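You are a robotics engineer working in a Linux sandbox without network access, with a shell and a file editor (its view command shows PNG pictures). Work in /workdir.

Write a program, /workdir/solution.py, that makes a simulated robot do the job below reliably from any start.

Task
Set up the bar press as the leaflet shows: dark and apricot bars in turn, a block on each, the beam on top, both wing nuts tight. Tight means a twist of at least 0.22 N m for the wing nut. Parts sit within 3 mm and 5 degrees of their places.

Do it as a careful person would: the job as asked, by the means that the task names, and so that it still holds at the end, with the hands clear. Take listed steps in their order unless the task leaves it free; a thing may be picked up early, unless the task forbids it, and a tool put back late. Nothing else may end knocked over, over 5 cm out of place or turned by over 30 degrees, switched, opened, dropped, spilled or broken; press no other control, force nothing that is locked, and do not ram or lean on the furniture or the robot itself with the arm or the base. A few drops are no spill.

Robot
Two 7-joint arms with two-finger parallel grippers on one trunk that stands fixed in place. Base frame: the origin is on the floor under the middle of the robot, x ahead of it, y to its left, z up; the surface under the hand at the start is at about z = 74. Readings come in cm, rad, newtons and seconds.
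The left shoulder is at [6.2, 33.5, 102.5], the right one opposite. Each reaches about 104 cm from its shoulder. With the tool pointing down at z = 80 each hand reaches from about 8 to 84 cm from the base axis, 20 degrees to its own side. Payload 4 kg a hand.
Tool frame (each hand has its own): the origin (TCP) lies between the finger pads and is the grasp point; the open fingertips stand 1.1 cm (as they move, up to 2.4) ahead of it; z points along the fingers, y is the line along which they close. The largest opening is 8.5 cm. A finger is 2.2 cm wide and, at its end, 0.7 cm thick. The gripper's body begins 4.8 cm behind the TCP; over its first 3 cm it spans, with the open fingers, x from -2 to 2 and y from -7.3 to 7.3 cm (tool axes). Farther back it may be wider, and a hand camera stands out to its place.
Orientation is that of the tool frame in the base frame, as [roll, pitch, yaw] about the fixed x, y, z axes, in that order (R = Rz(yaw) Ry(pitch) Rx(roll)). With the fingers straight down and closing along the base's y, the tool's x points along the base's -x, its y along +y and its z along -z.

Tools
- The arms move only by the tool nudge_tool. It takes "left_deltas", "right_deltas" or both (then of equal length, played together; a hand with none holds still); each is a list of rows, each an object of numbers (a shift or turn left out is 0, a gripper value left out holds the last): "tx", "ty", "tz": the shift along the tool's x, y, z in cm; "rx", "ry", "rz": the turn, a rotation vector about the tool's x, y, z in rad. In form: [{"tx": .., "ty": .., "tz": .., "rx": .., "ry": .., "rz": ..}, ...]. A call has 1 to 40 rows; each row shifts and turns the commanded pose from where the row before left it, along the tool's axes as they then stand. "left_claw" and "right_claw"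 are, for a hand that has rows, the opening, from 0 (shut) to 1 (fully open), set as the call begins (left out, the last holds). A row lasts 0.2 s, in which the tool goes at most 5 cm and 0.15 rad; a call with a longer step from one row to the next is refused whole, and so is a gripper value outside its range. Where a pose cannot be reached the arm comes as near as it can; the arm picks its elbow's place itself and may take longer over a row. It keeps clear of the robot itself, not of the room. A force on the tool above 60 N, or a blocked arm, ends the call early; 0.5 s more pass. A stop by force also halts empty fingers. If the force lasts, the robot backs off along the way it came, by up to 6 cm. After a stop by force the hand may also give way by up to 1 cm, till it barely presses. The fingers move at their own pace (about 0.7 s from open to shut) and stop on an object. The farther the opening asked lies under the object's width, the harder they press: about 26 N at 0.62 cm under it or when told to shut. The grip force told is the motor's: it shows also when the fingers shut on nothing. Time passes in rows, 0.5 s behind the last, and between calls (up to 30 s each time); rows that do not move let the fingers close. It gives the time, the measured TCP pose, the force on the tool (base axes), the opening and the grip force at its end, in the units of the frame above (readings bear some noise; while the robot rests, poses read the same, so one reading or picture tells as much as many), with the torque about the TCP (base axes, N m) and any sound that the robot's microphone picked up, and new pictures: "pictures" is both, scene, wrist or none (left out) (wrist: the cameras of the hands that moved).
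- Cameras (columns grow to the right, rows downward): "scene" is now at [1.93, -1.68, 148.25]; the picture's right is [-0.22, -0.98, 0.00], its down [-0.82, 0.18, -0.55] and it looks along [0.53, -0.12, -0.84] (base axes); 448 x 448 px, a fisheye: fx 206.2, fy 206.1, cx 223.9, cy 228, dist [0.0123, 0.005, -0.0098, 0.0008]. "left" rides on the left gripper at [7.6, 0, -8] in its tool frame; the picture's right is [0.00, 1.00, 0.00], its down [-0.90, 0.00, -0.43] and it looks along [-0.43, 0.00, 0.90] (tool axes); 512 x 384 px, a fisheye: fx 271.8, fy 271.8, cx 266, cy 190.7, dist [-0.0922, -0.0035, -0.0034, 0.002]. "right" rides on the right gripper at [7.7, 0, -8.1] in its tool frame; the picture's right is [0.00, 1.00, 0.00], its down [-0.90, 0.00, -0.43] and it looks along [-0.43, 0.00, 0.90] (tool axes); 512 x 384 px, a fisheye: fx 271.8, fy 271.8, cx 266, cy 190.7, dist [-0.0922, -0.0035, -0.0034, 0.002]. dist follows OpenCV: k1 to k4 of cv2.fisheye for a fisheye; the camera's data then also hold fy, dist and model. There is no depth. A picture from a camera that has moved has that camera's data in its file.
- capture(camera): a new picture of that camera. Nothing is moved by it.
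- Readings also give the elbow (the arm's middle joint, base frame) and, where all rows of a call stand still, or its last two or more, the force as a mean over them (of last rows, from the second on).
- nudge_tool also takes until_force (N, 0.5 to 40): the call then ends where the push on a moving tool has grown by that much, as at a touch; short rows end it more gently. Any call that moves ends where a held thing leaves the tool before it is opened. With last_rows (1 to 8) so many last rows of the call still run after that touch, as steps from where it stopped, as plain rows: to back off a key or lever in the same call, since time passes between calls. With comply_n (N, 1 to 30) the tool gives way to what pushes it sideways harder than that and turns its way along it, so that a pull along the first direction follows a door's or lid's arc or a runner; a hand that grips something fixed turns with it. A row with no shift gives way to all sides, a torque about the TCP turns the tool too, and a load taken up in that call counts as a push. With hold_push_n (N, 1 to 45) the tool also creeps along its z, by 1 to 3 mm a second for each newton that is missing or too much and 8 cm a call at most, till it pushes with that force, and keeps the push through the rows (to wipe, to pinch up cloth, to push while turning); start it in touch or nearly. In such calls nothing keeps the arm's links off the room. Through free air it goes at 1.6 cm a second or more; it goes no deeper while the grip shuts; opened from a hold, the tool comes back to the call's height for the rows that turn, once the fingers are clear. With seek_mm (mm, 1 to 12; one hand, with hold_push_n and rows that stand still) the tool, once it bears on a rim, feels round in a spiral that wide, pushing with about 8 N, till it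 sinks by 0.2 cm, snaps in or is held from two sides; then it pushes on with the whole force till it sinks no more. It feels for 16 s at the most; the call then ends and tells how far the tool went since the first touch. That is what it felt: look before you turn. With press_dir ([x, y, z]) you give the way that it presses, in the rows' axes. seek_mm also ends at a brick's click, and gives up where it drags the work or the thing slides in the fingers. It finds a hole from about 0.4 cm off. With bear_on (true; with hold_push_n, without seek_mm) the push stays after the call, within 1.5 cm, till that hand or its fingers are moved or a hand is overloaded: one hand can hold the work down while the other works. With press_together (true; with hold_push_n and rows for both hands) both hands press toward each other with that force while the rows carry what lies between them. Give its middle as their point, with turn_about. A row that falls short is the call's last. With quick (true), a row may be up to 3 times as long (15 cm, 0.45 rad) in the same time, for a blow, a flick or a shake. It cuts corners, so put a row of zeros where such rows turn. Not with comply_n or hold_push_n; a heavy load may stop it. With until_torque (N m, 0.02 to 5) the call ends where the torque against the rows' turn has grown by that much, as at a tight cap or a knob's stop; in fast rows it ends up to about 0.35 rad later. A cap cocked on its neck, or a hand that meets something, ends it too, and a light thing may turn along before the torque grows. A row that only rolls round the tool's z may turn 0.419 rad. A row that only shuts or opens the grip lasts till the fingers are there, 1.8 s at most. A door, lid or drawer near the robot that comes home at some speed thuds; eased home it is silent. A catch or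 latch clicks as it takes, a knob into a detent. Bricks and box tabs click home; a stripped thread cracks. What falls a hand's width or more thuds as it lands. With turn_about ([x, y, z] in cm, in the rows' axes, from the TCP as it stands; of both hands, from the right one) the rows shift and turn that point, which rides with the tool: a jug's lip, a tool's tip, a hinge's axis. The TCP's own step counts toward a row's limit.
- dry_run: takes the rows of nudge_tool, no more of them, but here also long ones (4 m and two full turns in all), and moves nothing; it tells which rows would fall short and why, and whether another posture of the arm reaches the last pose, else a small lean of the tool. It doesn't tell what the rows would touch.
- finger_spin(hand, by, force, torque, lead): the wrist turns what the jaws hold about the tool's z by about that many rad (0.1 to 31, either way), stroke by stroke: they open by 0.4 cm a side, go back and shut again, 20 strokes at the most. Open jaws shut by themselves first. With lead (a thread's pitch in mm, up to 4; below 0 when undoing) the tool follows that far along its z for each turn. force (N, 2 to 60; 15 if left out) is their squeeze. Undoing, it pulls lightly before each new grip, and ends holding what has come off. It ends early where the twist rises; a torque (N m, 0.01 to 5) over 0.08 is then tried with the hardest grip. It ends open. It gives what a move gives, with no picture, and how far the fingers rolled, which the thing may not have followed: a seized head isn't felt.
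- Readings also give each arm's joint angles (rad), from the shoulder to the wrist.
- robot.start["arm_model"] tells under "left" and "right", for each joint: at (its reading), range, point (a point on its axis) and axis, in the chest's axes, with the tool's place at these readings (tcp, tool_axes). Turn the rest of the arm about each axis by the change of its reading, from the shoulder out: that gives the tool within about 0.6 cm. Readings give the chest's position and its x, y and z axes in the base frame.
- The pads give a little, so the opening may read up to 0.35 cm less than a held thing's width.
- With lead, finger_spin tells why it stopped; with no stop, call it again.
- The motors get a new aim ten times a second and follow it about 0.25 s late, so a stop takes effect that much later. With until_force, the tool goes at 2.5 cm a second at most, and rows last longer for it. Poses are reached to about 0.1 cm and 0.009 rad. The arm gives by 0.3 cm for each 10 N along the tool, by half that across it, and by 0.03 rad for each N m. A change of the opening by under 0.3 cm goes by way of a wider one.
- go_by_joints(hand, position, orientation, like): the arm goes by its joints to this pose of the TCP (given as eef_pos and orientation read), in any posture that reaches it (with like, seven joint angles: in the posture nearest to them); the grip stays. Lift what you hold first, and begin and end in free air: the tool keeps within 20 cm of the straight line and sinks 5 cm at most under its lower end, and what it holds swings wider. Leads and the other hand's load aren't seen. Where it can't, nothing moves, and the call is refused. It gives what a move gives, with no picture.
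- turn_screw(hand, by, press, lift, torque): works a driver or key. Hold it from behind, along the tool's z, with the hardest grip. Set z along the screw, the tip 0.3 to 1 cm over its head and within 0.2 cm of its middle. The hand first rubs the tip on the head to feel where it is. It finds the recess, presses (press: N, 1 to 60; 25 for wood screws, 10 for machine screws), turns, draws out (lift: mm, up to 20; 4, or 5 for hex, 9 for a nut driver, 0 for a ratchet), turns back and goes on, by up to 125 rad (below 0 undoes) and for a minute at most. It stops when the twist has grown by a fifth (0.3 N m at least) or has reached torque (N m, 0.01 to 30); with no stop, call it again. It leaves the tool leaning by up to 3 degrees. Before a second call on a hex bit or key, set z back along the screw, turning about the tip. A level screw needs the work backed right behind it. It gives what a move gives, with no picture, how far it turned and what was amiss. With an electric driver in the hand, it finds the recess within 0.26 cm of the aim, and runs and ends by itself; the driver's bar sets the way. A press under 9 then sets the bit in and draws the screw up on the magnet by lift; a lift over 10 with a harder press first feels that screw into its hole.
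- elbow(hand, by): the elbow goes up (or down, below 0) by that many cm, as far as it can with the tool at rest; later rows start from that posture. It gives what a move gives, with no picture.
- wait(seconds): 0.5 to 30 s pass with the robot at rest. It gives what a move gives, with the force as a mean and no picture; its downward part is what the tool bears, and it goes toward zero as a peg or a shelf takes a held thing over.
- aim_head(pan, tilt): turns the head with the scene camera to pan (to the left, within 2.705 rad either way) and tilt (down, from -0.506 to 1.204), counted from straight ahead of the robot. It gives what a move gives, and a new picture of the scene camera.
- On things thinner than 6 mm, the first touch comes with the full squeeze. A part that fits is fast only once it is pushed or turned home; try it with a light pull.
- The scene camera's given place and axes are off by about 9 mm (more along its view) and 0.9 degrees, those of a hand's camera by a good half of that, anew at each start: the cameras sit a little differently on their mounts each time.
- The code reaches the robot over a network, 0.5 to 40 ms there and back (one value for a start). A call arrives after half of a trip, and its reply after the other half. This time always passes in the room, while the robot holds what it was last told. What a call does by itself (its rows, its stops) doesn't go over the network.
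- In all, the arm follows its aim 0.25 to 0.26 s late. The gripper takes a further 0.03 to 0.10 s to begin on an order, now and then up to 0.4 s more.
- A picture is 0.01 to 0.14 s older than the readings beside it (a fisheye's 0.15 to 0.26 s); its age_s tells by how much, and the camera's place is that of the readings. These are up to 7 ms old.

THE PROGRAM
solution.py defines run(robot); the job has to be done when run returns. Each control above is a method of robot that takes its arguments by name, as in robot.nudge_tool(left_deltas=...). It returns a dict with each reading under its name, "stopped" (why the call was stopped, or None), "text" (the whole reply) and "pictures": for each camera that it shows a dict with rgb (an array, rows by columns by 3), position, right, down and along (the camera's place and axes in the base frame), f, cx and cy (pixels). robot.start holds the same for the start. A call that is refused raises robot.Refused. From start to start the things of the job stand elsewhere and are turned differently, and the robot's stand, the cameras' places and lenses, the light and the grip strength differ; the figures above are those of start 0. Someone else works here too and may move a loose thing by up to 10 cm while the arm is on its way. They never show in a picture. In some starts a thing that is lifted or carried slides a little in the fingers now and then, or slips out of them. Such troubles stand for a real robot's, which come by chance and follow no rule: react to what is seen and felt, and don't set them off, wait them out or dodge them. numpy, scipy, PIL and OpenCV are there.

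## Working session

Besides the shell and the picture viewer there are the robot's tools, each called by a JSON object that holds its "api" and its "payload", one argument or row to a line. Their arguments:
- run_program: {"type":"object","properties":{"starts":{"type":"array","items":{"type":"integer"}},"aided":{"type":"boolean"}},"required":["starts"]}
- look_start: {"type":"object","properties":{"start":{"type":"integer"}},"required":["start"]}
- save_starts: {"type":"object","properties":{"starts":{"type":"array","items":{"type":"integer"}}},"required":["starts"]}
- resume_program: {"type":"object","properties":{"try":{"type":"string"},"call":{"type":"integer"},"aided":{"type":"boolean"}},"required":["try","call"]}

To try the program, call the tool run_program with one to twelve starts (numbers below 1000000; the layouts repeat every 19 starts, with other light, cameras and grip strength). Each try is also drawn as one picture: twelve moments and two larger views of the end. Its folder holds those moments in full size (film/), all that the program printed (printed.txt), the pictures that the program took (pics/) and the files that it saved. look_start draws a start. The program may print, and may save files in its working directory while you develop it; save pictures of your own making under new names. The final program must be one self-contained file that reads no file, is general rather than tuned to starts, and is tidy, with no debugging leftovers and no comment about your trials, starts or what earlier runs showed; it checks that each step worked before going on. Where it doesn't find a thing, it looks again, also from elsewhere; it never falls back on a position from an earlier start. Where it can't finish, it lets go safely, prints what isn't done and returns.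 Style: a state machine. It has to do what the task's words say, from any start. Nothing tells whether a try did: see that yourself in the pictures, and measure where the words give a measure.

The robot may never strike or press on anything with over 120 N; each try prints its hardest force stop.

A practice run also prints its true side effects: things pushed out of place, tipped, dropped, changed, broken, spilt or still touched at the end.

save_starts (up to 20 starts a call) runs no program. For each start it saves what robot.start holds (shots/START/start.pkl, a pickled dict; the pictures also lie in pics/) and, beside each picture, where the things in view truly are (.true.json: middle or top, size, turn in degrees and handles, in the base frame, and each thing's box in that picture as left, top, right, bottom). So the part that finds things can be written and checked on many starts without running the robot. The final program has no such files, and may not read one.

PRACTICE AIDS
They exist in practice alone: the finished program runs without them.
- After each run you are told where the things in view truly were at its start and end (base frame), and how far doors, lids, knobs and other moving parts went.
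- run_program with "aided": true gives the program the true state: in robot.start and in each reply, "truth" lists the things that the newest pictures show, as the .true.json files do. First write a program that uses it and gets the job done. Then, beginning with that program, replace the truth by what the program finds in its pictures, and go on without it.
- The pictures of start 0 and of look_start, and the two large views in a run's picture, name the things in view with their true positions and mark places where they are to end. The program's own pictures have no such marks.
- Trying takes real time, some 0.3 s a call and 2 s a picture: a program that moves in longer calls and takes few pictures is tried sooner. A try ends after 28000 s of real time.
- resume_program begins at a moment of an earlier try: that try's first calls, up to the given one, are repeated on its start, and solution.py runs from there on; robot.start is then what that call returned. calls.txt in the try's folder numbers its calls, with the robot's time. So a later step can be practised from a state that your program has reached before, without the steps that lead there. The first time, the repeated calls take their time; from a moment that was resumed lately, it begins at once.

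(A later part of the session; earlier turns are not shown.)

```bash
cd /workdir; cat src/g_cell.py src/g_plan.py
```

```text
# ---------------------------------------------------------------- moving about the table

PARKS = {"left": tool_pose((37, 44, 93), 0.25), "right": tool_pose((37, -48, 93), -0.5)}
SURVEY = {"left": [(36, 36), (64, 36), (64, 10), (36, 10)], "right": [(36, -16), (64, -16), (64, -44), (36, -44)]}
THREE_SIDES = ((1.9, 0.5), (0, 0.15), (-1.9, 0.45))
SIX_SIDES = ((2.0, 0.6), (1.0, 0.55), (0, 0.05), (0, -0.5), (-1.0, 0.55), (-2.0, 0.6))


class Cell:
    """The arms among the known things. As a rule one hand works while the other is parked."""

    def __init__(self, robot):
        self.arms = Arms(robot)
        self.things = [TABLE, SHOULDER_BAR]
        self.area, self.loads = None, {}
        self.busy = set(HANDS)
        self.sweeps = 0
        for hand, arm in self.arms.kinematics.items():
            self.arms.kinematics[other_hand(hand)].other_arm = arm.skeleton(PARKS[hand], arm.posture(PARKS[hand]))

    def named(self, *names):
        return [thing for thing in self.things if thing.name in names]

    def apart_from(self, *parts):
        return [thing for thing in self.things if thing not in parts]

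    @contextlib.contextmanager
    def leaving_out(self, *parts):
        known, self.things = self.things, self.apart_from(*parts)
        try:
            yield
        finally:
            self.things = known

    def held(self, hand):
        """The hand's load, with its pose in the base frame."""
        return replace(self.loads[hand], pose=self.arms.pose(hand) @ self.loads[hand].pose)

    def is_free(self, hand, pose, also=()):
        return self.arms.kinematics[hand].spare(pose) > 0 and clearance(hand_shape(), pose, [*self.things, *also]) > 1

    def underside(self, hand, pose):
        """How low the hand and its load reach at that pose."""
        load = self.loads.get(hand)
        return min(lowest(hand_shape(1.0), pose), lowest(load.shape, pose @ load.pose) if load else np.inf)

    def raised(self, hand, pose, floor):
        """The pose lifted until the hand and its load are above the floor."""
        lift = floor - self.underside(hand, pose)
        return self.arms.kinematics[hand].within_reach(shift(z=lift) @ pose) if lift > 0.7 else pose

    def route(self, hand, goal):
        """Up and across to the goal or a pose over it; higher if the leaflet is in the way or the load swings low."""
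        start = self.arms.pose(hand)
        for floor in FREE_AIR_Z + np.array([0, 3, 7, 14]):
            up, over = self.raised(hand, start, floor), self.raised(hand, goal, floor)
            if all(self.underside(hand, pose) > FREE_AIR_Z - 0.8 and clearance(hand_shape(), pose, self.named("leaflet")) > 1
                   for pose in self.arms.leg(hand, up, over, 4.5)[::2]):
                break
        return [over] if up is start else [up, over]

    def go(self, hand, route, **options):
        stopped = self.arms.move({hand: route}, **options)
        if stopped:
            raise Setback(f"the {hand} arm was {stopped}")

    def feel(self, hand, travel, force, step=0.4):
        """Moves the hand by a vector, `step` cm a row, till it meets that force. Tells whether it did."""
        return self.arms.nudge({hand: self.arms.steps(hand, travel, step)}, until_force=force) is not None

    def lift_elbow(self, hand):
        if self.arms.elbow_swing(hand) > 0.6:
            log("elbow", self.arms.joints(hand))
            self.arms.call("elbow", hand=hand, by=20)

    def park(self, hand):
        """An arm that stays twisted goes by its joints, high over everything."""
        if hand not in self.busy:
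            return
        self.lift_elbow(hand)
        if self.arms.is_twisted(hand):
            log("untwist", self.arms.joints(hand))
            self.go(hand, [self.raised(hand, self.arms.pose(hand), FREE_AIR_Z + 17)])
            self.arms.take_posture(hand, shift(z=15) @ PARKS[hand])
        self.go(hand, self.route(hand, PARKS[hand]))
        self.lift_elbow(hand)
        log("parked", self.arms.joints(hand))
        self.busy.remove(hand)

    def travel(self, hand, goal, opening=None, alone=True):
        """Takes the hand to a pose, swiftly through free air and gently down among the things."""
        if alone:
            self.park(other_hand(hand))
        self.busy.add(hand)
        if self.arms.is_twisted(hand):
            self.park(hand)
            self.busy.add(hand)
        route = self.route(hand, goal)
        self.go(hand, route, **claw(hand, opening))
        self.lift_elbow(hand)
        if route[-1] is not goal:
            self.go(hand, [goal], speed=2, until_force=10)
        if gap(self.arms.pose(hand), goal)[0] > 1.5:
            raise Setback(f"the {hand} arm did not get where it should")

    def look_from(self, hand, pose, alone=True):
        self.travel(hand, pose, FULL_OPENING, alone)
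        return self.arms.look(hand)[0]

    def vantage(self, hand, target, distance, yaws, slants, sideways=0.0, also=()):
        """The first free pose that shows the target; yaws count from the way the shoulder faces it."""
        x, y, _ = target - self.arms.kinematics[hand].shoulder
        for yaw, slant, farther in itertools.product(yaws, slants, (0, 5)):
            pose = view_pose(target, distance + farther, np.arctan2(y, x) + yaw, slant) @ shift(y=sideways)
            if self.is_free(hand, pose, also):
                return pose
        return None

    def nearest_hands(self, point):
        return sorted(HANDS, key=lambda hand: np.linalg.norm(point - self.arms.kinematics[hand].shoulder))

    def look_round(self, target, distance, hands=None, sides=THREE_SIDES):
        """Views of a spot from several sides, each given as yaw and slant."""
        views = []
        for yaw, slant in sides:
            for hand in hands or self.nearest_hands(target):
                pose = self.vantage(hand, target, distance, yaw * np.array([1, 0.7, 0.4]), slant + np.array([0, -0.2, 0.2, -0.45, 0.4]))
                if pose is not None:
                    views.append(self.look_from(hand, pose))
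                    break
        return views

    def sweep(self):
        """Views of the whole table from both hands, each time from somewhat different spots."""
        aside, views = (0, 6, -6)[self.sweeps % 3], []
        self.sweeps += 1
        self.busy = set(HANDS)
        for hand in HANDS:
            self.go(hand, [self.raised(hand, self.arms.pose(hand), FREE_AIR_Z + 7)], **claw(hand, FULL_OPENING))
        for spots in zip(*SURVEY.values()):
            poses = {hand: view_pose(np.array([x, y + aside, MAT_Z]), 36, 0, 0.09) for hand, (x, y) in zip(HANDS, spots)}
            if views:
                self.arms.move({hand: [pose] for hand, pose in poses.items()})
            else:
                for hand, pose in poses.items():
                    self.arms.take_posture(hand, pose)
            views += self.arms.look(*HANDS)
        return views
# ---------------------------------------------------------------- planning

HAND_GAP = 0.6
STAND_OFF = 12.0
HOVER = 3.5


def attitude_of(thing):
    """How the thing is tilted, whichever way it faces."""
    return turn(z=-heading(thing.pose)) @ shift(*-thing.pose[:3, 3]) @ thing.pose


class Planner(Cell):
    """Works out how `part` gets to `place`: which hand takes it how, and where to."""

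    def __init__(self, robot):
        super().__init__(robot)
        self.base = self.place = self.part = self.transfer = None
        self.places, self.failures, self.drags = places(), Counter(), []

    def open_places(self):
        return [place for place in self.places if place.part is None]

    def fitted(self):
        return [place.part for place in self.places if place.part]

    def loose(self, name):
        return [thing for thing in self.named(name) if thing not in self.fitted()]

    def strain(self, hand, pose):
        """How awkward a pose is for the arm; infinite if it is out of reach."""
        spare, lean = self.arms.kinematics[hand].spare(pose), np.arccos(min(1, -pose[2, 2]))
        return lean + lean ** 2 + 2 * max(0, 0.4 - spare) if spare > 0 else np.inf

    def is_held(self, part):
        return part is self.part and bool(self.loads)

    def holds(self, part, choices, hands=HANDS):
        """The hands and those of the grips that reach the part, each with its cost; the easiest come first."""
        if self.is_held(part):
            (hand, load), = self.loads.items()
            grip = Grip(inverse(load.pose), self.transfer.grip.width, 0.0)
            suits = grip.width == choices[0].width and (part.shape is not NUT or load.pose[2, 2] < -0.998)
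            return [(hand, grip, 0.0)] if suits or choices is not FITTING_GRIPS[part.shape] else []
        found = []
        for grip in choices:
            tool = grip.on(part)
            if tool[2, 2] < -0.4 and lowest(grip.hand(grip.play), tool) > TABLE_Z - 0.1:
                found += [(hand, grip, grip.cost + self.strain(hand, tool) + self.failures[hand, grip]) for hand in hands]
        return sorted((hold for hold in found if hold[2] < np.inf), key=lambda hold: hold[2])

    def has_room(self, part, grip, giver=None):
        """Whether the open hand can come in round the part, also beside a hand that gives it."""
        hand, tool = grip.hand(grip.play), grip.on(part)
        things = self.apart_from(part) + [part]
        if giver:
            taker, far = other_hand(giver.name), tool @ shift(z=-STAND_OFF)
            if (SIDES[taker] * (giver.pose - tool)[1, 2] < 0.3 or self.strain(taker, far) == np.inf
                    or any(clearance(hand, tool @ shift(z=-back), [giver]) < HAND_GAP for back in (0, 3, 6))):
                return False
        return self.is_held(part) or all(
            clearance(hand, shift(z=0.1) @ tool @ shift(z=-back), things) > min(0.1, grip.play - 0.2) for back in (0, HOVER))

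    def plan(self, part, choices, goals, purpose, giver=None, rise=3.0, drop=0.0):
        """The easiest transfer of the part to one of the goals in which the hand touches nothing else, or None.

        The hand has to reach `rise` above the goal, and may let go up to `drop` above it.
        """
        best, goals = None, np.array(goals).reshape(-1, 4, 4)
        for hand, grip, cost in self.holds(part, choices, [other_hand(giver.name)] if giver else HANDS):
            limit, ends = best.cost if best else np.inf, goals @ grip.pose
            if cost >= limit:
                break
            heights = (ends[:, 2, :3] @ grip.hand(0.25).corners.T).min(1) + ends[:, 2, 3]
            likely = np.flatnonzero((ends[:, 2, 2] < -0.3) & (heights > MAT_Z + 0.1))
            if not len(likely) or not self.has_room(part, grip, giver):
                continue
            totals = sorted((cost + self.strain(hand, shift(z=rise) @ ends[k]), k) for k in likely)
            options = (Transfer(part, hand, grip, shift(z=height) @ goals[k], total, purpose)
                       for total, k in totals if total < limit for height in np.arange(drop * 0.8, drop + 0.01, 0.1))
            best = next((option for option in options
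                         if clearance(grip.hand(0.25), option.goal @ grip.pose, self.apart_from(part)) > 0.1), best)
        return best

    def plan_fitting(self, part, giver=None):
        seat = self.base.pose @ self.place.seat
        goals = same_poses(part.shape, seat)
        if part.shape is NUT:  # a far stud is reached with the hand leaning a little
            leans = [turn(*lean * unit(np.cross(seat[:3, 3] - arm.shoulder, (0, 0, 1))))
                     for arm in self.arms.kinematics.values() for lean in (0, 0.04, 0.07, 0.1)]
            goals = [shift(*seat[:3, 3]) @ lean @ turn(z=yaw) for lean in leans for yaw in np.arange(0, 2 * np.pi, np.pi / 3)]
        return self.plan(part, FITTING_GRIPS[part.shape], goals, "fit", giver, self.place.entry + 1, self.place.drop)

    def free_poses(self, part):
        """Upright poses for the part on clear spots of the mat; roomy ones that both hands reach come first."""
        others = [thing for thing in self.apart_from(part) if thing.name not in ("table", "mat")]
        spots = apply(self.named("mat")[0].pose, level_grid(((-37.5, 37.5), (-13.5, 13.5)), 3, 0).reshape(-1, 3))
        room = np.min([thing.distance(spots, plumb=True) for thing in others], axis=0).clip(max=9)
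        reaches = [np.linalg.norm((spots - arm.shoulder)[:, :2], axis=1) for arm in self.arms.kinematics.values()]
        awkward = sum(np.maximum(np.abs(reach - 48) - 12, 0) for reach in reaches)
        poses = (shift(*spots[index]) @ turn(z=yaw) for index in np.argsort(0.3 * awkward - room)[:60]
                 for yaw in np.arange(0, np.pi, np.pi / 6))
        return list(itertools.islice((pose for pose in poses if clearance(part.shape, pose, others) > 2), 90))

    def handy_poses(self, part):
        """Free poses from which the part can be fitted."""
        with self.leaving_out(part):
            return list(itertools.islice((pose for pose in self.free_poses(part) if self.plan_fitting(replace(part, pose=pose))), 18))

    def plan_setting_down(self, part, spots, attitude, grip_set=ALL_GRIPS):
        goals = [goal for spot in spots for flip in (np.eye(4), HALF_TURN)
                 for goal in same_poses(part.shape, spot @ flip @ on_level(part.shape, attitude))]
        return self.plan(part, grip_set[part.shape], goals, "set down")

    def offering(self, hand, roll, lean):
        """The pose in which a hand holds its load out toward the other hand, well over the mat."""
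        x = max(42, self.named("mat")[0].middle[0] - 4)
        return shift(x, 0, 96) @ turn(x=-lean * SIDES[hand]) @ FINGERS_DOWN @ turn(z=roll)

    def can_offer(self, hand, tool, part):
        """Whether there is room for the hand and for the part that it holds out."""
        return self.is_free(hand, tool) and clearance(part.shape, part.pose, self.apart_from(self.part)) > 1

    def plan_handing_over(self, part, grip_set=ALL_GRIPS):
        """A transfer to the other hand, which can then fit the part."""
        holds, plans = (hold for hold in self.holds(part, grip_set[part.shape]) if self.has_room(part, hold[1])), []
        for hand, grip, cost in itertools.islice(holds, 150):
            if plans and cost > min(plan.cost for plan in plans) - 3.0:
                break
            for tool in (self.offering(hand, roll, lean) for roll in np.arange(0, 2 * np.pi, np.pi / 6) for lean in (0.8, 1.2)):
                offered = replace(part, pose=tool @ inverse(grip.pose))
                onward = self.can_offer(hand, tool, offered) and self.plan_fitting(right_way_up(offered), Thing(hand, grip.hand(0.5), tool))
                if onward:
                    total = cost + self.strain(hand, tool) + onward.cost
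                    plans.append(Transfer(part, hand, grip, offered.pose, total, "hand over", onward=onward))
        return min(plans, key=lambda plan: plan.cost, default=None)

    def plan_dragging(self, part, point, path, goal, yaws):
        """Shut fingertips that bear on a point of the part and follow the path, clear of all else; or None."""
        stops = np.cumsum([(0, 0, 0.3), *path], axis=0)
        options = []
        for hand, yaw, pitch in itertools.product(HANDS, yaws, (0, 0.3)):
            tool = tool_pose(point, yaw, pitch) @ shift(z=-fingertip_reach(0))
            cost = max(self.strain(hand, shift(*stop) @ tool) for stop in stops) + 3 * pitch
            options.append(Transfer(part, hand, Grip(inverse(part.pose) @ tool, 0.0, 0.0), goal, cost, "drag", path))
        return next((option for option in sorted(options, key=lambda option: option.cost) if option.cost < np.inf and all(
            clearance(hand_shape(0.0), shift(*stop) @ option.grip.on(part), self.apart_from(part)) > 0.1 for stop in stops)), None)

    def plan_tipping(self, nut):
        """A nut that lies on its side is rolled onto its foot by the foot's upper rim, in an arc."""
        axis, up = nut.pose[:3, 2], np.array([0, 0, 1.0])
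        back, rim = -unit(axis * (1, 1, 0)), nut.pose[:3, 3] + 0.83 * unit(up - axis[2] * axis)
        on_wings = float(axis[2] < -0.3)
        path = [-0.12 * up, on_wings * (back - 0.25 * up), 0.7 * back, 1.2 * back - 0.55 * up]
        yaw = np.arctan2(back[1], back[0]) + np.pi / 2
        goal = shift(*rim[:2] + (0.4 + on_wings) * back[:2], lowest(NUT, nut.pose)) @ turn(z=yaw)
        if abs(axis[2]) > 0.7 or clearance(NUT, shift(z=0.6) @ goal, self.apart_from(nut)) < 0.3:
            return None
        return self.plan_dragging(nut, rim, path, goal, (yaw, yaw + np.pi))

    def clearing_steps(self, part):
        """The level steps by which the part can slide, each with how awkward it would be to take from there.

        The part may brush against things, as long as its middle stays clear of them.
        """
        others = [thing for thing in self.things if highest(thing.shape, thing.pose) > lowest(part.shape, part.pose) + 0.3]

        def rooms(thing):
            return np.array([(clearance(thing.shape, thing.pose, [other]), other.distance(thing.middle[None])[0]) for other in others])

        least = np.minimum(rooms(part), (0, 1.5)) - 0.1
        for way in (apply(turn(z=k * np.pi / 8), (1, 0, 0)) for k in range(16)):
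            cost = 4 * sum(max(way @ earlier, 0) ** 2 for start, earlier in self.drags if np.linalg.norm(start - part.middle) < 1.5)
            for distance in np.arange(0.5, 21.1, 0.5):
                moved = replace(part, pose=shift(*distance * way) @ part.pose)
                room = rooms(moved)
                brushes, blocked = (room < least).any(0)
                if blocked:
                    break
                cost += 0.05 + 0.4 * brushes
                if distance in (1.5, 3, 6, 9, 12, 16, 21):
                    holds = self.holds(moved, ALL_GRIPS[part.shape])[:40]
                    ease = next((strain for _, grip, strain in holds if self.has_room(moved, replace(grip, play=1.1))), 6)
                    outside = np.abs(moved.middle[:2] - moved.middle[:2].clip(*(self.area + (6, -6)).T)).sum()
                    step_down = on_ground(part.middle, self.things)[2] - on_ground(moved.middle, self.things)[2]
                    yield cost + ease - 0.5 * room[:, 0].min() + outside + step_down + 0.5 * (distance < 2), distance * way

    def plan_clearing(self, part):
        """Drags a part that cannot be taken where it lies to a better spot, by a way that was not tried from there."""
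        points = []
        for share in (0, 0.6, -0.6):
            x, y, _ = part.middle + share * part.shape.high[0] * part.pose[:3, 0]
            plumb_line = np.linspace((x, y, highest(part.shape, part.pose)), (x, y, TABLE_Z), 300)
            points.append(plumb_line[np.argmax(part.distance(plumb_line) < 0.05)])
        with self.leaving_out(part):
            steps = [step for _, step in sorted(self.clearing_steps(part), key=lambda option: option[0])]
        plans = (self.plan_dragging(part, point, [(0, 0, -0.2)] + [step / 8] * 8, shift(*step) @ part.pose, np.arange(24) * np.pi / 12)
                 for step in steps for point in points)
        return next(filter(None, plans), None)

    def plan_prising(self, part, spots):
        """Takes a part that lies in a narrow spot with the fingers barely open."""
        return self.plan_handing_over(part, TIGHT_GRIPS) or self.plan_setting_down(part, spots, attitude_of(part), TIGHT_GRIPS)

    def plan_unblocking(self, part):
        """Takes a fitted plate out again, if that makes room for the fingers round a part that has fallen into the mould."""
        plates = [plate for plate in self.fitted() if plate.shape is PLATE
                  and -0.15 < min(clearance(PLATE, shift(z=lift) @ plate.pose, [part]) for lift in (0, 2, 4)) < 2]
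        holds = self.holds(part, ALL_GRIPS[part.shape])
        for blockers in (some for count in (1, 2) for some in itertools.combinations(plates, count)):
            with self.leaving_out(*blockers):
                helps = any(self.has_room(part, grip) for _, grip, _ in holds)
            for plate in blockers if helps else ():
                transfer = self.plan_setting_down(plate, self.free_poses(plate), np.eye(4))
                if transfer:
                    return transfer
        return None

    def ways(self, part):
        """The ways to go on with a part, best first: fit it, stand it up, hand it over, or bring it to a handier spot."""
        if self.open_places()[0].name == part.name:
            yield self.plan_fitting(part)
        if part.shape is NUT and not self.is_held(part):
            yield self.plan_tipping(part)
        spots, tipping = self.handy_poses(part), np.arctan2(part.shape.high[1], part.shape.middle[2])
        for tilt in (0, 0.3, -0.3, 0.45, -0.45):
            if abs(tilt) + 0.1 < tipping:
                yield self.plan_setting_down(part, spots, turn(x=tilt))
        if not self.is_held(part) or self.failures["hand over"] < 2:
            yield self.plan_handing_over(part)
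        yield self.plan_setting_down(part, spots, attitude_of(part))
        if self.is_held(part):
            return
        yield self.plan_unblocking(part)
        for _ in range(2):  # the last resorts take turns
            self.failures["last resort"] += 1
            yield self.plan_prising(part, spots) if self.failures["last resort"] % 2 else self.plan_clearing(part)

    def make_plan(self):
        transfer = next(filter(None, self.ways(self.part)), None)
        if not transfer:
            raise Setback(f"there is no way to take the {self.part.name}")
        self.transfer = transfer
        log("  plan", transfer.purpose, transfer.hand, transfer.grip.width, transfer.cost, "at", self.part.middle, "tilt", np.degrees(np.arccos(self.part.pose[2, 2].clip(-1, 1))), "grip", transfer.grip.pose[:3, 3], transfer.grip.pose[:3, 2])
```

```bash
cd /workdir; sed -n 1,330p src/h_job.py
```

```text
# ---------------------------------------------------------------- the job

STOCK = {"wall": 2, "plate": 5, "beam": 1, "apricot bar": 2, "block": 4, "dark bar": 2, "nut": 2}
THREAD_PITCH = 0.125
TIGHT_TWIST = 0.34
FIRM_TWIST = 0.27
PATIENCE = 110


class Job(Planner):
    """The state machine: each state is a method that gives the next one.

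    survey > calibrate > take_stock > choose > inspect > pick > align > insert > press_home > choose ... > finish.
    A nut goes align > start_nut > tighten. A part that lies awkwardly goes by set_down, hand_over or drag;
    for one that is trapped in the mould, a plate is taken out and set down first.
    A setback leads to recover, and from there to search, restock, examine, resight or give_up.
    """

    def __init__(self, robot):
        super().__init__(robot)
        self.views, self.put_off, self.trapped = [], [], None
        self.origins, self.losses, self.phantoms, self.base_in_doubt = {}, [], [], False
        self.efforts, self.setbacks, self.misses = Counter(), 0, 0

    @property
    def patience(self):
        return PATIENCE - self.efforts[self.place]

    def step(self, state):
        """Runs one state. Each state uses up some of the patience for the present place, a setback more."""
        self.efforts[self.place] += 1
        try:
            if self.patience == 0:
                raise Setback("this takes too many tries")
            return state()
        except (Setback, ArithmeticError, LookupError, ValueError) as setback:
            log("SETBACK", state.__name__, setback if isinstance(setback, Setback) else traceback.format_exc())
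            print(f"Setback in {state.__name__}: {setback}.")
            self.setbacks += 1
            self.efforts[self.place] += 5
            return self.recover if self.patience > -30 else None

    # ------------------------------------------------------------ looking about

    def survey(self):
        self.things = [TABLE, SHOULDER_BAR]
        self.arms.mounts.update(self.arms.given_mounts)
        self.views = self.sweep()
        self.base = self.find_one("base", WORK_AREA)
        self.base.pose = shift(*self.base.pose[:2, 3], MAT_Z + BASE_HEIGHT) @ turn(z=heading(self.base.pose) % np.pi)
        views = best_views(self.views, self.base, [], 12)
        fit(self.base, views, (20, 14, 10, 6), FIXED_HEIGHT, colour=golden, calibrate=HANDS)
        fit(self.base, views, (4, 3, 2), FIXED_HEIGHT, calibrate=HANDS)
        behind = np.round(self.base.pose[:2, 3])[:, None] + ((6, 40), (-42, 42))
        self.things += find("leaflet", self.views, behind, self.things, 1)
        return self.calibrate

    def find_one(self, name, area):
        found = find(name, self.views, area, self.things, 1)
        if not found:
            raise Setback(f"the {name} is not to be seen")
        self.things += found
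        return found[0]

    def calibrate(self):
        """Corrects the places of the hand cameras, till all their views of the base agree."""
        for hand in reversed(HANDS):
            self.views += self.look_round(self.base.pose[:3, 3], 27, [hand])
        views = best_views(self.views, self.base, [], 12)
        fit(self.base, views, (20, 14, 10, 6), colour=golden, calibrate=HANDS)
        fit(self.base, views, (4, 3), calibrate=HANDS)
        self.base.pose[2, 3] = MAT_Z + BASE_HEIGHT
        match = fit(self.base, views, (4, 3, 2, 2), ALL_FREE * (1, 1, 0, 1, 1, 1), calibrate=HANDS, axes=self.base.pose)
        log("calibrated", match, self.base.pose[:3, 3], heading(self.base.pose))
        if match < 0.7:
            raise Setback("the views of the base do not agree")
        mat = self.find_one("mat", WORK_AREA)
        self.area = np.round(mat.middle[:2])[:, None] + ((-20, 42), (-64, 48))
        self.arms.kinematics["left"].leftmost = mat.middle[1] + ROOM_LEFT_OF_MAT
        self.things += find("tray", self.views, WORK_AREA, self.things, 1)
        return self.take_stock

    def take_stock(self):
        """Forgets the loose parts that the views do not show, and finds those that are missing."""
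        for name, count in STOCK.items():
            for part in filter(self.is_gone, self.loose(name)):
                log("forgotten", name, part.middle)
                self.things.remove(part)
            self.things += find(name, self.views, self.area, self.things + self.phantoms, count - len(self.named(name)))
            log(name, [thing.middle.round(1).tolist() for thing in self.loose(name)])
            for part in self.loose(name)[:1] if KINDS[name].shape in RACKS else []:
                for rack in find_rack(part, self.views, self.things):
                    self.things = [thing for thing in self.things if thing.shape is not rack.shape] + [rack]
        return self.choose

    def is_gone(self, part):
        others = self.apart_from(part)
        in_view = len(best_views(self.views, part, neighbours(part, others, 12))) > 1
        return in_view and refine(replace(part), self.views, others, FIXED_HEIGHT) < 0.6 * KINDS[part.name].least_match

    # ------------------------------------------------------------ fetching a part

    def choose(self):
        if not self.open_places():
            return self.finish
        if self.trapped:
            (self.place, self.part), self.trapped = self.trapped, None
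            return self.search
        if self.place is not self.open_places()[0]:
            self.place, self.part, self.transfer = self.open_places()[0], None, None
            self.setbacks, self.phantoms, self.failures = 0, [], Counter()
        name = self.place.name
        parts = [self.part] if self.part in self.things else self.loose(name)
        if not parts or self.misses and len(self.named(name)) < STOCK[name]:
            return self.search
        self.transfer = min(filter(None, map(self.plan_fitting, parts)), key=lambda plan: plan.cost, default=None)
        self.part, self.misses = self.transfer.thing if self.transfer else parts[0], 0
        return self.search if self.part in self.put_off else self.inspect

    def inspect(self):
        """Looks at the part from both sides, since it may have been moved, and plans how to take it."""
        part, name = self.part, self.part.name
        target = self.origins[name] = part.middle
        hands, yaw = self.nearest_hands(target), 0.0
        if self.transfer:
            hand, tool = self.transfer.hand, self.transfer.grip.on(part)
            hands, yaw = (hand, other_hand(hand)), wrap(heading(tool) - self.arms.kinematics[hand].bearing(tool))
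        poses = ((hand, self.vantage(hand, target, 17 + 1.3 * part.shape.high[0], (yaw, yaw / 2, 0), (0.26, 0.55, 0.8, 0, -0.3), side))
                 for hand in hands for side in (-8, 8, 0))
        self.views = [self.look_from(*pair) for pair in itertools.islice((pair for pair in poses if pair[1] is not None), 2)]
        self.things.remove(part)
        guesses = [replace(part)] + find(name, self.views, around(target, part.shape.high[0] + 5), self.things, 1)
        matches = [refine(guess, self.views, self.things, FIXED_HEIGHT) + 0.03 * rank for rank, guess in enumerate(guesses)]
        log("inspect", name, hands[0], np.array(matches), "moved by", guesses[np.argmax(matches)].middle - target)
        if max(matches) < 0.45:
            self.phantoms.append(part)
            raise Setback(f"the {name} is not where it was")
        return self.go_for(guesses[np.argmax(matches)])

    def go_for(self, part):
        self.part = part
        self.things.append(part)
        if part.shape is WALL:
            turn_slots_right(part, self.views, neighbours(part, self.things, 12))
            refine(part, self.views, self.things, FIXED_HEIGHT)
        if self.can_wait(part):
            log("  put off")
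            self.put_off.append(part)
            self.part = None
            return self.choose
        self.make_plan()
        for place in self.places:
            if place.part is self.transfer.thing:
                self.trapped = self.place, part
                self.place, self.part, place.part = place, place.part, None
        return self.drag if self.transfer.purpose == "drag" else self.pick

    def can_wait(self, part):
        """An awkward part that lies clear of the press waits for the others of its kind, which makes room for it."""
        return (clearance(part.shape, part.pose, [self.base, *self.fitted()]) > 0.5
                and not self.plan_fitting(part) and any(map(self.plan_fitting, self.loose(part.name))))

    def drag(self):
        hand = self.transfer.hand
        self.drags.append((self.part.middle, unit((self.transfer.goal - self.part.pose)[:3, 3])))
        self.travel(hand, shift(z=0.7) @ self.transfer.grip.on(self.part), 0)
        if not self.feel(hand, (0, 0, -1.3), 2.5, 0.15):
            raise Setback(f"the {self.part.name} is not where it was")
        pace = 0.12 if self.part.shape is NUT else 0.4
        self.arms.nudge({hand: [row for step in self.transfer.path for row in self.arms.steps(hand, step, pace)]}, until_force=20)
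        log("  dragged", self.transfer.path[-1], self.arms.force(hand), self.arms.reading["stopped"] or "")
        self.part.pose = self.transfer.goal
        self.go(hand, [shift(z=3) @ self.arms.pose(hand)], speed=1)
        return self.search

    def pick(self):
        hand, grip, part = self.transfer.hand, self.transfer.grip, self.part
        roomy = part.shape is not PLATE and clearance(grip.hand(0.9), shift(z=0.1) @ grip.on(part), self.things) > 0.1
        self.travel(hand, grip.on(part) @ shift(z=-HOVER), grip.opening(0.7 if roomy else grip.play))
        view, = self.arms.look(hand)
        seen, others = replace(part), neighbours(part, self.things, 12)
        match = fit(seen, [view], (8, 4, 2), FIXED_HEIGHT, others)
        log("  hover", match, seen.middle - part.middle, roomy)
        if match < 0.3 or np.linalg.norm(seen.middle - part.middle) > 0.4:
            raise Setback(f"the {part.name} is not where it was")
        fit(part, self.views + [view], (4, 2, 2), FIXED_HEIGHT, others)
        self.loads[hand] = self.grasp(hand, grip, part)
        self.things.remove(part)
        if part.shape is NUT and part.middle[2] > self.base.pose[2, 3] + SHOULDER_TOP and self.is_threaded():
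            self.arms.roll(hand, max(0, 1.6 - self.arms.rolled(hand)), 0.12, until_torque=0.25)
            return self.tighten
        caught = self.feel(hand, (0, 0, HOVER), 12, 0.5)
        self.check_load()
        if caught:
            self.let_go(self.held(hand).pose, 0.45)
            raise Setback(f"the {part.name} is caught on something")
        return self.examine if self.transfer.purpose == "hand over" else self.onward()

    def grasp(self, hand, grip, part):
        """Goes in from just behind the part and shuts the fingers on it. Gives the part in the tool's frame.

        For a plate that is pinched by its edges, the fingertips go on till they touch what it lies on.
        """
        tool = grip.on(part)
        if part.shape is NUT or grip.width > 7 or grip.play < 0.4:
            self.arms.settle(hand, tool @ shift(z=-2.2), np.zeros(3))
        else:
            self.arms.move({hand: [tool @ shift(z=-2.2)]}, speed=0.5, until_force=6)
        further, force, pace = (0.6, 3, 0.12) if part.shape is PLATE and grip.width > 1 else (0, 6, 0.4)
        self.feel(hand, ((tool - self.arms.pose(hand))[:3, 3] @ tool[:3, 2] + further) * tool[:3, 2], force, pace)
        log("  at grip", (inverse(tool) @ self.arms.pose(hand))[:3, 3], self.arms.force(hand), self.arms.reading["stopped"] or "")
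        if (inverse(tool) @ self.arms.pose(hand))[2, 3] < -0.45:
            raise Setback(f"the fingers met something before the {part.name}")
        self.arms.set_opening(hand, 0)
        log("  closed", (inverse(tool) @ self.arms.pose(hand))[:3, 3], self.arms.force(hand), self.arms.opening(hand), self.arms.reading[f"{hand}_gripper_force"])
        if not grip.spans(self.arms.opening(hand)):
            raise Setback(f"the {part.name} is not between the fingers")
        x, _, z = (inverse(self.arms.pose(hand)) @ tool)[:3, 3]
        return replace(part, pose=shift(x, 0, z) @ inverse(grip.pose))

    def onward(self):
        return {"fit": self.align, "set down": self.set_down, "hand over": self.hand_over}[self.transfer.purpose]

    def has_grip(self):
        return self.transfer.grip.spans(self.arms.opening(self.transfer.hand))

    def check_load(self):
        if not self.has_grip():
            raise Setback(f"the {self.part.name} has slipped out of the fingers")

    def carry(self, goal):
        """Takes the load to a pose, with care over the last cm of the way down. Tells whether it got there freely."""
        hand = self.transfer.hand
        self.travel(hand, shift(z=2) @ goal)
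        self.check_load()
        touched = self.feel(hand, (0, 0, -2), 4, 0.5)
        self.check_load()
        return not touched

    def let_go(self, pose, gap_each_side):
        """Opens the fingers and draws them back; the part is then taken to be at the pose."""
        hand = self.transfer.hand
        self.arms.set_opening(hand, self.transfer.grip.opening(gap_each_side))
        self.part = replace(self.loads.pop(hand), pose=pose)
        self.things.append(self.part)
        self.go(hand, [self.arms.pose(hand) @ shift(z=-3)], speed=1.5)

    def set_down(self):
        hand, goal = self.transfer.hand, self.transfer.goal
        self.carry(shift(z=-0.3) @ goal @ inverse(self.loads[hand].pose))
        log("  set down", (self.held(hand).pose - goal)[:3, 3], goal[:3, 3], goal[2, 2])
        self.let_go(goal, 0.7)
        self.failures["hand over"] = 0
        return self.choose if self.patience > 0 else self.finish

    def examine(self):
        """The free hand sees how the part sits in the fingers, and the way on is planned for that."""
        hand, other = self.transfer.hand, other_hand(self.transfer.hand)
        load = self.loads[hand]
        offers = [self.offering(hand, roll, lean) for lean in (0.8, 0.4) for roll in (0, np.pi, np.pi / 2, -np.pi / 2)]
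        self.travel(hand, max(offers, key=lambda tool: self.can_offer(hand, tool, replace(load, pose=tool @ load.pose))))
        views, held, fingers = self.arms.look(hand), self.held(hand), self.arms.body(hand)
        for yaws in ((1.5, 1.2, 0.9), (2.4, 2.1, 1.8)):
            pose = self.vantage(other, held.middle, 22, SIDES[other] * np.array(yaws), (0.8, 0.6), also=[held, fingers])
            if pose is not None:
                views.append(self.look_from(other, pose, alone=False))
        self.park(other)
        self.check_load()
        guesses = [replace(load, pose=fingers.pose @ shift(x, 0, z) @ turn(y=pitch) @ load.pose)
                   for x, z, pitch in itertools.product((0, -0.6, 0.6), (0, 0.6), (0, -0.15, 0.15))]
        matches = [fit(guess, views, (9, 6, 4, 2, 2), IN_FINGERS, [fingers], axes=fingers.pose) for guess in guesses]
        if max(matches) > 0.4:
            held = guesses[np.argmax(matches)]
        log("examined", len(views), max(matches), (inverse(fingers.pose) @ held.pose @ inverse(load.pose))[:3, 3], rotation_vector(inverse(fingers.pose) @ held.pose @ inverse(load.pose)))
        if held.shape is WALL:
            turn_slots_right(held, views, [fingers])
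        load.pose = min(same_poses(load.shape, inverse(fingers.pose) @ held.pose), key=lambda pose: round(pose[2, 2], 3))
        self.part = self.held(hand)
        self.make_plan()
        return self.onward()

    def hand_over(self):
        giver, taker = self.transfer.hand, other_hand(self.transfer.hand)
        self.travel(giver, self.transfer.goal @ self.transfer.grip.pose)
        self.check_load()
        onward, fingers = self.transfer.onward, self.arms.body(giver)
        part = replace(onward.thing, pose=self.held(giver).pose @ inverse(self.transfer.goal) @ onward.thing.pose)
        log("  taker", onward.cost, onward.grip.pose[:3, 3], onward.grip.pose[:3, 2], onward.grip.on(part)[:3, 2])
        self.travel(taker, onward.grip.on(part) @ shift(z=-STAND_OFF), onward.grip.opening(0.55), alone=False)
        self.go(taker, [onward.grip.on(part) @ shift(z=-HOVER)], speed=2, until_force=6)
        fit(part, self.arms.look(taker), (6, 3, 2), ALL_FREE * 0.03, [fingers])
        log("  hover", part.middle - self.held(giver).middle)
        self.check_load()
        load = self.grasp(taker, onward.grip, part)
        self.arms.set_opening(giver, self.transfer.grip.opening(0.5))
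        self.loads, self.transfer = {taker: load}, onward
        self.go(giver, [self.arms.pose(giver) @ shift(z=-STAND_OFF)], speed=1.5)
        self.check_load()
        return self.examine

    # ------------------------------------------------------------ fitting a part

    def seat(self):
        """The place in the base's frame. Plates, bars and blocks go by the walls, which have some play."""
        if self.place.name in ("wall", "beam", "nut"):
            return self.place.seat
        walls = [(inverse(self.base.pose) @ place.part.pose - place.seat)[:3, 3] for place in self.places[:2]]
        x, y, _ = np.mean(walls, axis=0)
        return shift(x, y) @ self.place.seat @ turn(z=(walls[1][0] - walls[0][0]) / (2 * GROOVE_Y))

    def tool_at(self, height, offset=np.eye(4)):
        """The tool's pose with its load that far above the seat, and offset in the base's axes."""
        load, seat = self.loads[self.transfer.hand], self.seat()
        middle = shift(*seat[:3, 3])
        seats = same_poses(load.shape, self.base.pose @ shift(z=height) @ middle @ offset @ inverse(middle) @ seat)
        if load.shape is NUT:
            seats = [shift(*(seats[0] - self.transfer.goal)[:3, 3]) @ self.transfer.goal]
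        return min(seats, key=lambda seat: gap(seat, self.transfer.goal)[1]) @ inverse(load.pose)

    def height(self):
        """How far the load is above its seat."""
        return self.held(self.transfer.hand).pose[2, 3] - (self.base.pose @ self.place.seat)[2, 3]

    def move_base(self, pose):
        for part in self.fitted():
            part.pose = pose @ inverse(self.base.pose) @ part.pose
        self.base.pose = pose

    def measure(self):
        """Fits the load, the base and its walls to a picture taken just above the place."""
```

```bash
cd /workdir; sed -n 330,640p src/h_job.py
```

```text
        """Fits the load, the base and its walls to a picture taken just above the place."""
        hand = self.transfer.hand
        view, = self.arms.look(hand)
        self.check_load()
        held, base = self.held(hand), replace(self.base)
        before = held.pose  # dev
        match = fit(held, [view], (6, 3, 2), np.array([0.01, 0.03, 0.01, 0, 0.001, 0.004]), axes=view.tool)
        log("  load", match, (inverse(view.tool) @ held.pose @ inverse(before) @ view.tool)[:3, 3] * 10, rotation_vector(inverse(view.tool) @ held.pose @ inverse(before) @ view.tool) * 1000)
        if match < 0.33 and not self.setbacks and held.shape is not NUT:
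            raise Setback(f"the {held.name} seems to have shifted in the fingers")
        self.loads[hand].pose = inverse(view.tool) @ held.pose
        match = fit(base, [view], (6, 3, 2), FIXED_HEIGHT * 0.03, self.fitted() + [held])
        log("  base", match, (inverse(self.base.pose) @ base.pose)[:3, 3] * 10, heading(inverse(self.base.pose) @ base.pose) * 1000)
        if match < 0.45:
            self.base_in_doubt = True
            raise Setback("the base is not where it was")
        self.move_base(base.pose)
        for place in self.places[:2]:
            if place.part:
                place.part.pose = self.base.pose @ place.seat
                others = [part for part in self.fitted() if part is not place.part] + [held, self.base]
                fit(place.part, [view], (4, 2, 2), FIXED_HEIGHT * 0.05, others)
                log("  wall", (inverse(self.base.pose @ place.seat) @ place.part.pose)[:3, 3] * 10, heading(inverse(self.base.pose @ place.seat) @ place.part.pose) * 1000)

    def align(self):
        if not self.carry(self.tool_at(self.place.entry + self.place.dip + 0.7, self.place.slant)):
            raise Setback(f"the {self.part.name} met the press too early")
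        return self.start_nut if self.place.name == "nut" else self.insert

    def enter(self):
        """Tries the spots round the place one by one, till the load sinks in."""
        hand, place = self.transfer.hand, self.place
        rim = place.entry + place.dip
        for count, (x, y) in enumerate(place.probes):
            if count % 3 == 0:
                self.measure()
            leading = self.seat()[:3, 3] + (WALL.high[0] * (place.name == "wall"), 0, 0)
            tip = apply(inverse(self.tool_at(0)) @ self.base.pose, leading)
            if self.arms.settle(hand, self.tool_at(rim + 0.3, shift(x, y) @ place.slant), tip):
                log_state(f"settled {x, y}")
                self.feel(hand, (0, 0, -0.8), 2.5, 0.15)
            log_state("entered")
            self.check_load()
            if self.height() < rim - 0.3:
                return
            if self.height() > rim + 0.2:
                raise Setback(f"the {place.name} met the press too early")
            self.arms.nudge({hand: self.arms.steps(hand, (0, 0, 0.5), 0.5)})
        raise Setback(f"the {place.name} does not go in")

    def insert(self):
        place = self.place
        self.enter()
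        if place.name == "wall":
            self.lower_wall()
        else:
            self.lower(self.transfer.goal[2, 3] - (self.base.pose @ place.seat)[2, 3] if place.drop else -0.3)
        self.let_go(self.base.pose @ self.seat(), 0.3)
        return self.press_home

    def lower(self, height):
        self.feel(self.transfer.hand, (0, 0, height - self.height()), 5, 0.2)
        log_state("seated")

    def lower_wall(self):
        """With one end in the groove, the wall slides to the groove's end, and is then set level, down and outward."""
        hand = self.transfer.hand
        for lift in (0, 0.25, 0.25):
            if lift:
                self.arms.nudge({hand: self.arms.steps(hand, (0, 0, lift), lift)})
            self.feel(hand, 0.7 * self.base.pose[:3, 0], 2.5, 0.1)
            log_state("slid")
            ahead = (self.held(hand).pose - self.tool_at(0) @ self.loads[hand].pose)[:3, 3]
            self.arms.move({hand: [shift(*ahead - (0, 0, 0.35)) @ self.tool_at(0)]}, speed=0.3, until_force=4)
            log_state("level")
            self.lower(-0.3)
            if self.height() < 0.25:
                break
        if self.height() > self.place.entry - 0.3:
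            raise Setback("the wall does not go down into its groove")
        self.feel(hand, 0.25 * (self.base.pose @ self.place.seat)[:3, 1], 2.0, 0.1)

    def press_home(self):
        """Presses on the part with shut fingers, and so feels whether it is at the right height."""
        hand, part = self.transfer.hand, self.part
        self.arms.set_opening(hand, 0)
        tips = np.array([(x, 0, fingertip_reach(0)) for x in (-1.1, 1.1)])
        top = apply(part.pose, (0, 0, part.shape.high[2]))[2]

        def standing():
            return apply(self.arms.pose(hand), tips)[:, 2].min() - top

        self.feel(hand, (0, 0, -standing() - 0.5), 5, 0.3)
        height = standing()
        log("  pressed", height)
        if abs(height) > 0.25:
            raise Setback(f"the {part.name} is not seated")
        self.place.part = part
        self.go(hand, [shift(z=3) @ self.arms.pose(hand)], speed=1.5)
        return self.choose

    # ------------------------------------------------------------ the nuts

    def start_nut(self):
        hand, arms = self.transfer.hand, self.arms
        arms.roll(hand, -2.5 - arms.rolled(hand))
        self.transfer.goal = self.held(hand).pose
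        self.measure()
        arms.settle(hand, self.tool_at(self.place.entry + 0.4), self.loads[hand].pose[:3, 3])
        log_state("settled")
        touched = self.feel(hand, (0, 0, -0.9), 2.5, 0.15)
        log_state("touched")
        self.check_load()
        if not touched or self.height() > self.place.entry + 0.25:
            raise Setback("the nut does not sit on the stud")
        arms.roll(hand, 4.1, 0.25, hold_push_n=3)
        log_state("turned")
        if not self.is_threaded():
            raise Setback("the nut's thread has not caught")
        return self.tighten

    def is_threaded(self):
        """Tries the nut with a light pull."""
        holds = self.feel(self.transfer.hand, (0, 0, 0.4), 3, 0.1)
        self.check_load()
        return holds

    def twist(self):
        """The torque with which the nut resists."""
        hand = self.transfer.hand
        return -self.arms.torque(hand) @ self.arms.pose(hand)[:3, 2]

    def tighten(self):
        """Half a turn a stroke, following the thread, until the twist is high, or stays firm as the base turns along."""
        hand, arms = self.transfer.hand, self.arms
        height, turned, firm = self.height(), np.pi, 0
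        self.part = self.held(hand)
        del self.loads[hand]
        for _ in range(30):
            sink = np.clip(height, 0, THREAD_PITCH * turned / (2 * np.pi))
            height -= sink
            arms.set_opening(hand, 5.4)
            back = np.pi if arms.rolled(hand) > 0 else 0
            arms.nudge({hand: [{"tz": sink}] + [{"rz": -back / 8}] * 8})
            arms.set_opening(hand, 0)
            self.check_load()
            before = arms.pose(hand)
            stopped = arms.roll(hand, np.pi, 0.4 if height > 0.25 else 0.12, until_torque=0.25)
            turned = abs(rotation_vector(inverse(before) @ arms.pose(hand))[2])
            log("  stroke", height, turned, bool(stopped), arms.opening(hand), arms.force(hand), arms.torque(hand), arms.joints(hand))
            for _ in range(10 if stopped or self.twist() > 0.12 else 0):
                arms.nudge({hand: [{"rz": 0.05}] + [{}] * 3})
                log("    twist", self.twist(), arms.opening(hand), arms.force(hand))
                firm += self.twist() > FIRM_TWIST
                if self.twist() > TIGHT_TWIST or firm > 5:
                    return self.leave_nut(height)
        raise Setback("the nut does not get tight")

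    def leave_nut(self, height):
        hand = self.transfer.hand
        if height > 0.45:
            raise Setback("the nut is stuck above the beam")
        print(f"A wing nut is tight at {self.twist():.2f} N m.")
        self.arms.set_opening(hand, 5.4)
        self.place.part = replace(self.part, pose=self.base.pose @ self.place.seat)
        self.things.append(self.place.part)
        self.go(hand, [self.arms.pose(hand) @ shift(z=-4)], speed=1.5)
        return self.choose

    # ------------------------------------------------------------ setbacks and the end

    def back_away(self, hand):
        if hand in self.loads:
            goal = shift(z=3) @ self.arms.pose(hand)
        else:
            goal = self.arms.pose(hand) @ shift(z=-3)
            if self.arms.opening(hand) > 0.1:
                self.arms.set_opening(hand, self.arms.opening(hand) + 0.6)
        if self.arms.move({hand: [goal]}, speed=1.5):  # the first move after a slip ends at once
            self.go(hand, [goal], speed=1.5)

    def recover(self):
        """Backs away, and goes on from what the hands still hold."""
        self.arms.wait()
        if self.transfer:
            self.failures[self.transfer.hand, self.transfer.grip] += 0.5
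            self.failures[self.transfer.purpose] += 1
            if not self.loads and self.part in self.things:
                self.phantoms.append(replace(self.part))
        lost = self.loads and not self.has_grip()
        if lost:
            self.part, self.loads, self.misses = self.held(self.transfer.hand), {}, 0
            self.losses.append(self.part)
            log("lost at", self.part.middle)
        for hand in sorted(self.busy, key=lambda hand: (hand in self.loads, hand)):
            self.back_away(hand)
        if self.patience <= 0:
            return self.give_up
        if self.place is None:
            return self.survey
        if self.place.part:
            return self.choose
        if self.loads:
            return self.resight if self.base_in_doubt or self.setbacks % 3 == 2 else self.examine
        return self.restock if not lost and (self.setbacks % 4 == 3 or self.misses == 1) else self.search

    def sight_base(self, views):
        """Moves the base, with all that is fitted, to where the views show it."""
        guesses = [replace(self.base)] + find("base", views, around(self.base.middle, 26), self.named("mat"), 1)
        matches = [refine(guess, views, self.fitted(), FIXED_HEIGHT) for guess in guesses]
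        log("sight base", matches, [guess.middle - self.base.middle for guess in guesses])
        if max(matches) > 0.5:
            poses = same_poses(BASE, guesses[np.argmax(matches)].pose)
            self.move_base(min(poses, key=lambda pose: gap(pose, self.base.pose)[1]))
        self.base_in_doubt = False

    def resight(self):
        """The free hand sees anew where the base stands."""
        self.sight_base(self.look_round(self.base.pose[:3, 3], 27, [other_hand(self.transfer.hand)]))
        return self.examine

    def restock(self):
        for hand in HANDS:
            self.park(hand)
        self.views = self.sweep()
        self.sight_base(self.views)
        return self.take_stock

    def search_centre(self):
        """Where the part was last; after misses, where others of its kind were lost, and then round about those spots."""
        name = self.place.name
        leads = [self.part] * bool(self.part) + [part for part in self.losses[::-1] if part.name == name and part is not self.part]
        spots = [lead.middle for lead in leads] or [self.origins.get(name, self.base.middle)]
        ring, index = divmod(self.misses, len(spots))
        centre = spots[index] + apply(turn(z=2.4 * ring), (13 * min(ring, 1), 0, 0))
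        return np.r_[centre[:2].clip(*self.area.T), MAT_Z + 2.6]

    def search(self):
        """Looks for a part that may lie anyhow."""
        name, centre = self.place.name, self.search_centre()
        self.things, self.transfer = self.apart_from(self.part), None
        self.views = self.look_round(centre, 24, sides=SIX_SIDES)
        seats = {place: self.base.pose @ place.seat for place in self.open_places() if place.name == name}
        hints = [seat for seat in seats.values() if np.linalg.norm((seat[:3, 3] - centre)[:2]) < 10]
        if name == "nut":
            hints = [seat @ shift(z=z) @ turn(z=yaw) for seat in hints for z in (0.3, 0.9) for yaw in np.arange(0, np.pi, np.pi / 8)]
        hints += [thing.pose for thing in find(name, self.views, around(centre, 18), self.things, 1)]
        part = locate(name, self.views, centre, self.things, hints, self.phantoms)
        self.misses = 0 if part else self.misses + 1
        if self.misses == 4:
            self.phantoms = []
        if not part:
            raise Setback(f"no {name} is to be seen")
        for place, seat in seats.items():
            seated = any(np.all(np.array(gap(pose, seat)) < (0.5, 0.15)) for pose in same_poses(part.shape, part.pose))
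            if seated and name not in ("wall", "nut") and self.failures[place] < 2:
                self.place, self.part = place, part
                return self.reach_seat
        return self.go_for(right_way_up(levelled(part)))

    def reach_seat(self):
        """Brings a hand over a part that has fallen into its place."""
        self.failures[self.place] += 1
        self.part.pose = self.base.pose @ self.seat()
        self.things.append(self.part)
        self.transfer = self.plan_fitting(replace(self.part, pose=shift(z=6) @ self.part.pose))
        if not self.transfer:
            raise Setback(f"no hand reaches the {self.part.name} in its place")
        self.travel(self.transfer.hand, self.transfer.goal @ self.transfer.grip.pose @ shift(z=-3), 0)
        return self.press_home

    def give_up(self):
        """Puts what the hand holds down on a clear spot of the mat, or else right where it is."""
        if not self.loads:
            return self.finish
        hand = self.transfer.hand
        self.part = self.held(hand)
        transfer = self.plan_setting_down(self.part, self.free_poses(self.part), attitude_of(self.part))
        if transfer and self.patience > -12:
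            self.transfer = transfer
            return self.set_down
        self.feel(hand, (0, 0, TABLE_Z - lowest(self.part.shape, self.part.pose)), 4)
        self.let_go(self.held(hand).pose, 0.5)
        return self.finish

    def finish(self):
        for hand in HANDS:
            self.park(hand)

    def report(self):
        missing = Counter(place.name for place in self.open_places())
        if missing:
            print("Not done: " + ", ".join(f"{count} x {name}" for name, count in missing.items()) + " not fitted.")
        else:
            print("The press is set up and both wing nuts are tight.")


def run(robot):
    job = Job(robot)
    state = job.survey
    while state:
        state = job.step(state)
    job.report()
```

```bash
cd /workdir; sleep 120; cat /tmp/a.txt | cut -c1-220; cat t30.py
```

```text
== 040_60:165
  locate plate 0 [(4, 1.53, 0.82, 2.38, 0.0, [51.5, 8.2, 79.7]), (1, 1.53, 0.82, 2.38, 0.0, [51.5, 8.2, 79.7]), (0, 1.53, 0.81, 2.38, 0.0, [51.5, 8.2, 79.7])]
  plan set down left 0.3 0.5755849402068858 at [51.54  8.16 79.73] tilt 89.70667747593707 grip [-2.3   0.    4.21] [ 0.  0. -1.]
   -> pick plate [51.77  6.01 79.55] to [35.17  9.1  75.4 ] 2 s
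  plan hand over right 3.6 4.986383411323599 at [51.54  8.16 79.73] tilt 89.70667747593707 grip [0.77 1.33 1.8 ] [-0.5  -0.87  0.  ]
   -> pick plate [51.54  8.16 79.73] to [44.07  2.18 96.05] 81 s
== 040_60:540
  locate plate 0 [(2, 1.6, 0.85, 2.51, 0.0, [51.6, 8.1, 79.5]), (3, 1.6, 0.84, 2.52, 0.0, [51.6, 8.1, 79.5]), (0, 1.55, 0.8, 2.5, 0.0, [51.5, 8.1, 79.5])]
  plan set down left 0.3 0.5755849402068858 at [51.57  8.1  79.51] tilt 89.46301910634101 grip [-2.3   0.    4.21] [ 0.  0. -1.]
   -> pick plate [51.77  6.01 79.55] to [35.17  9.1  75.4 ] 2 s
  plan hand over right 3.6 4.926658954273359 at [51.57  8.1  79.51] tilt 89.46301910634101 grip [-0.   -1.53  1.8 ] [ 0.  1. -0.]
   -> pick plate [51.57  8.1  79.51] to [42.27  2.18 96.05] 77 s
== 036_52:336
  plan drag right 0.0 1.4436755433741923 at [51.27 -1.13 78.56] tilt 70.3278381657869 grip [3.29 2.45 2.49] [-0.28 -0.93 -0.26]
   -> drag plate [51.27 -1.13 78.56] to [43.74  4.   77.96] 4 s
== 036_52:690
  plan hand over right 3.6 4.659916544041389 at [50.9  -0.98 78.03] tilt 90.00012817112813 grip [-4.9   2.25  1.8 ] [ 0.17 -0.98  0.  ]
   -> pick plate [50.9  -0.98 78.03] to [47.59  3.45 95.16] 3 s
== 036_53:449
  plan set down left 0.3 0.5760626830222233 at [47.5  -9.77 79.79] tilt 89.53109642068421 grip [2.3  0.   4.21] [ 0.  0. -1.]
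   -> pick plate [46.82 -7.51 79.55] to [42.61 31.95 75.4 ] 2 s
  plan hand over right 3.6 5.722646541579905 at [47.5  -9.77 79.79] tilt 89.53109642068421 grip [ 2.22 -2.14  1.8 ] [ 0.34  0.94 -0.  ]
   -> pick plate [47.5  -9.77 79.79] to [44.82  2.15 96.42] 25 s
== 036_53:475
  plan hand over right 3.6 4.288242579247658 at [ 47.   -10.95  79.56] tilt 89.68166807441 grip [-3.22  1.67  1.8 ] [ 0.5  -0.87 -0.  ]
   -> pick plate [ 47.   -10.95  79.56] to [40.05  0.94 92.58] 19 s
import sys; args=sys.argv[1:]; sys.argv=sys.argv[:1]
exec(open('t25.py').read())
def follow(job,p):
    for k in range(3):
        t=time.time(); job.things=job.apart_from(p); s=job.go_for(p); tr=job.transfer
        print('   ->',s.__name__,tr.thing.name,tr.thing.middle,'to',tr.goal[:3,3],round(time.time()-t),'s',flush=True)
        if not job.trapped: break
        job.part.pose=tr.goal; job.choose()
for arg in args:
    print('==',arg)
    try:
        if ':' in arg: job=case(arg); follow(job,job.part)
        else:
            job=job_of('runs/040_start63'); B=job.base.pose; k,cell,roll,pitch=map(float,arg.split(','));k=int(k)
            for i,pl in enumerate(job.places):
                if i>=7:
                    if pl.part: job.things.remove(pl.part)
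                    pl.part=Thing(pl.name,KINDS[pl.name].shape,B@pl.seat) if i<k else None
                    if pl.part: job.things.append(pl.part)
            job.place=job.places[k]; sh=KINDS[job.place.name].shape; job.loads={}
            follow(job,Thing(job.place.name,sh,B@job.places[int(cell)].seat@on_level(sh,turn(y=np.radians(pitch))@turn(x=np.radians(roll)))))
    except Setback as e: print(e)
```

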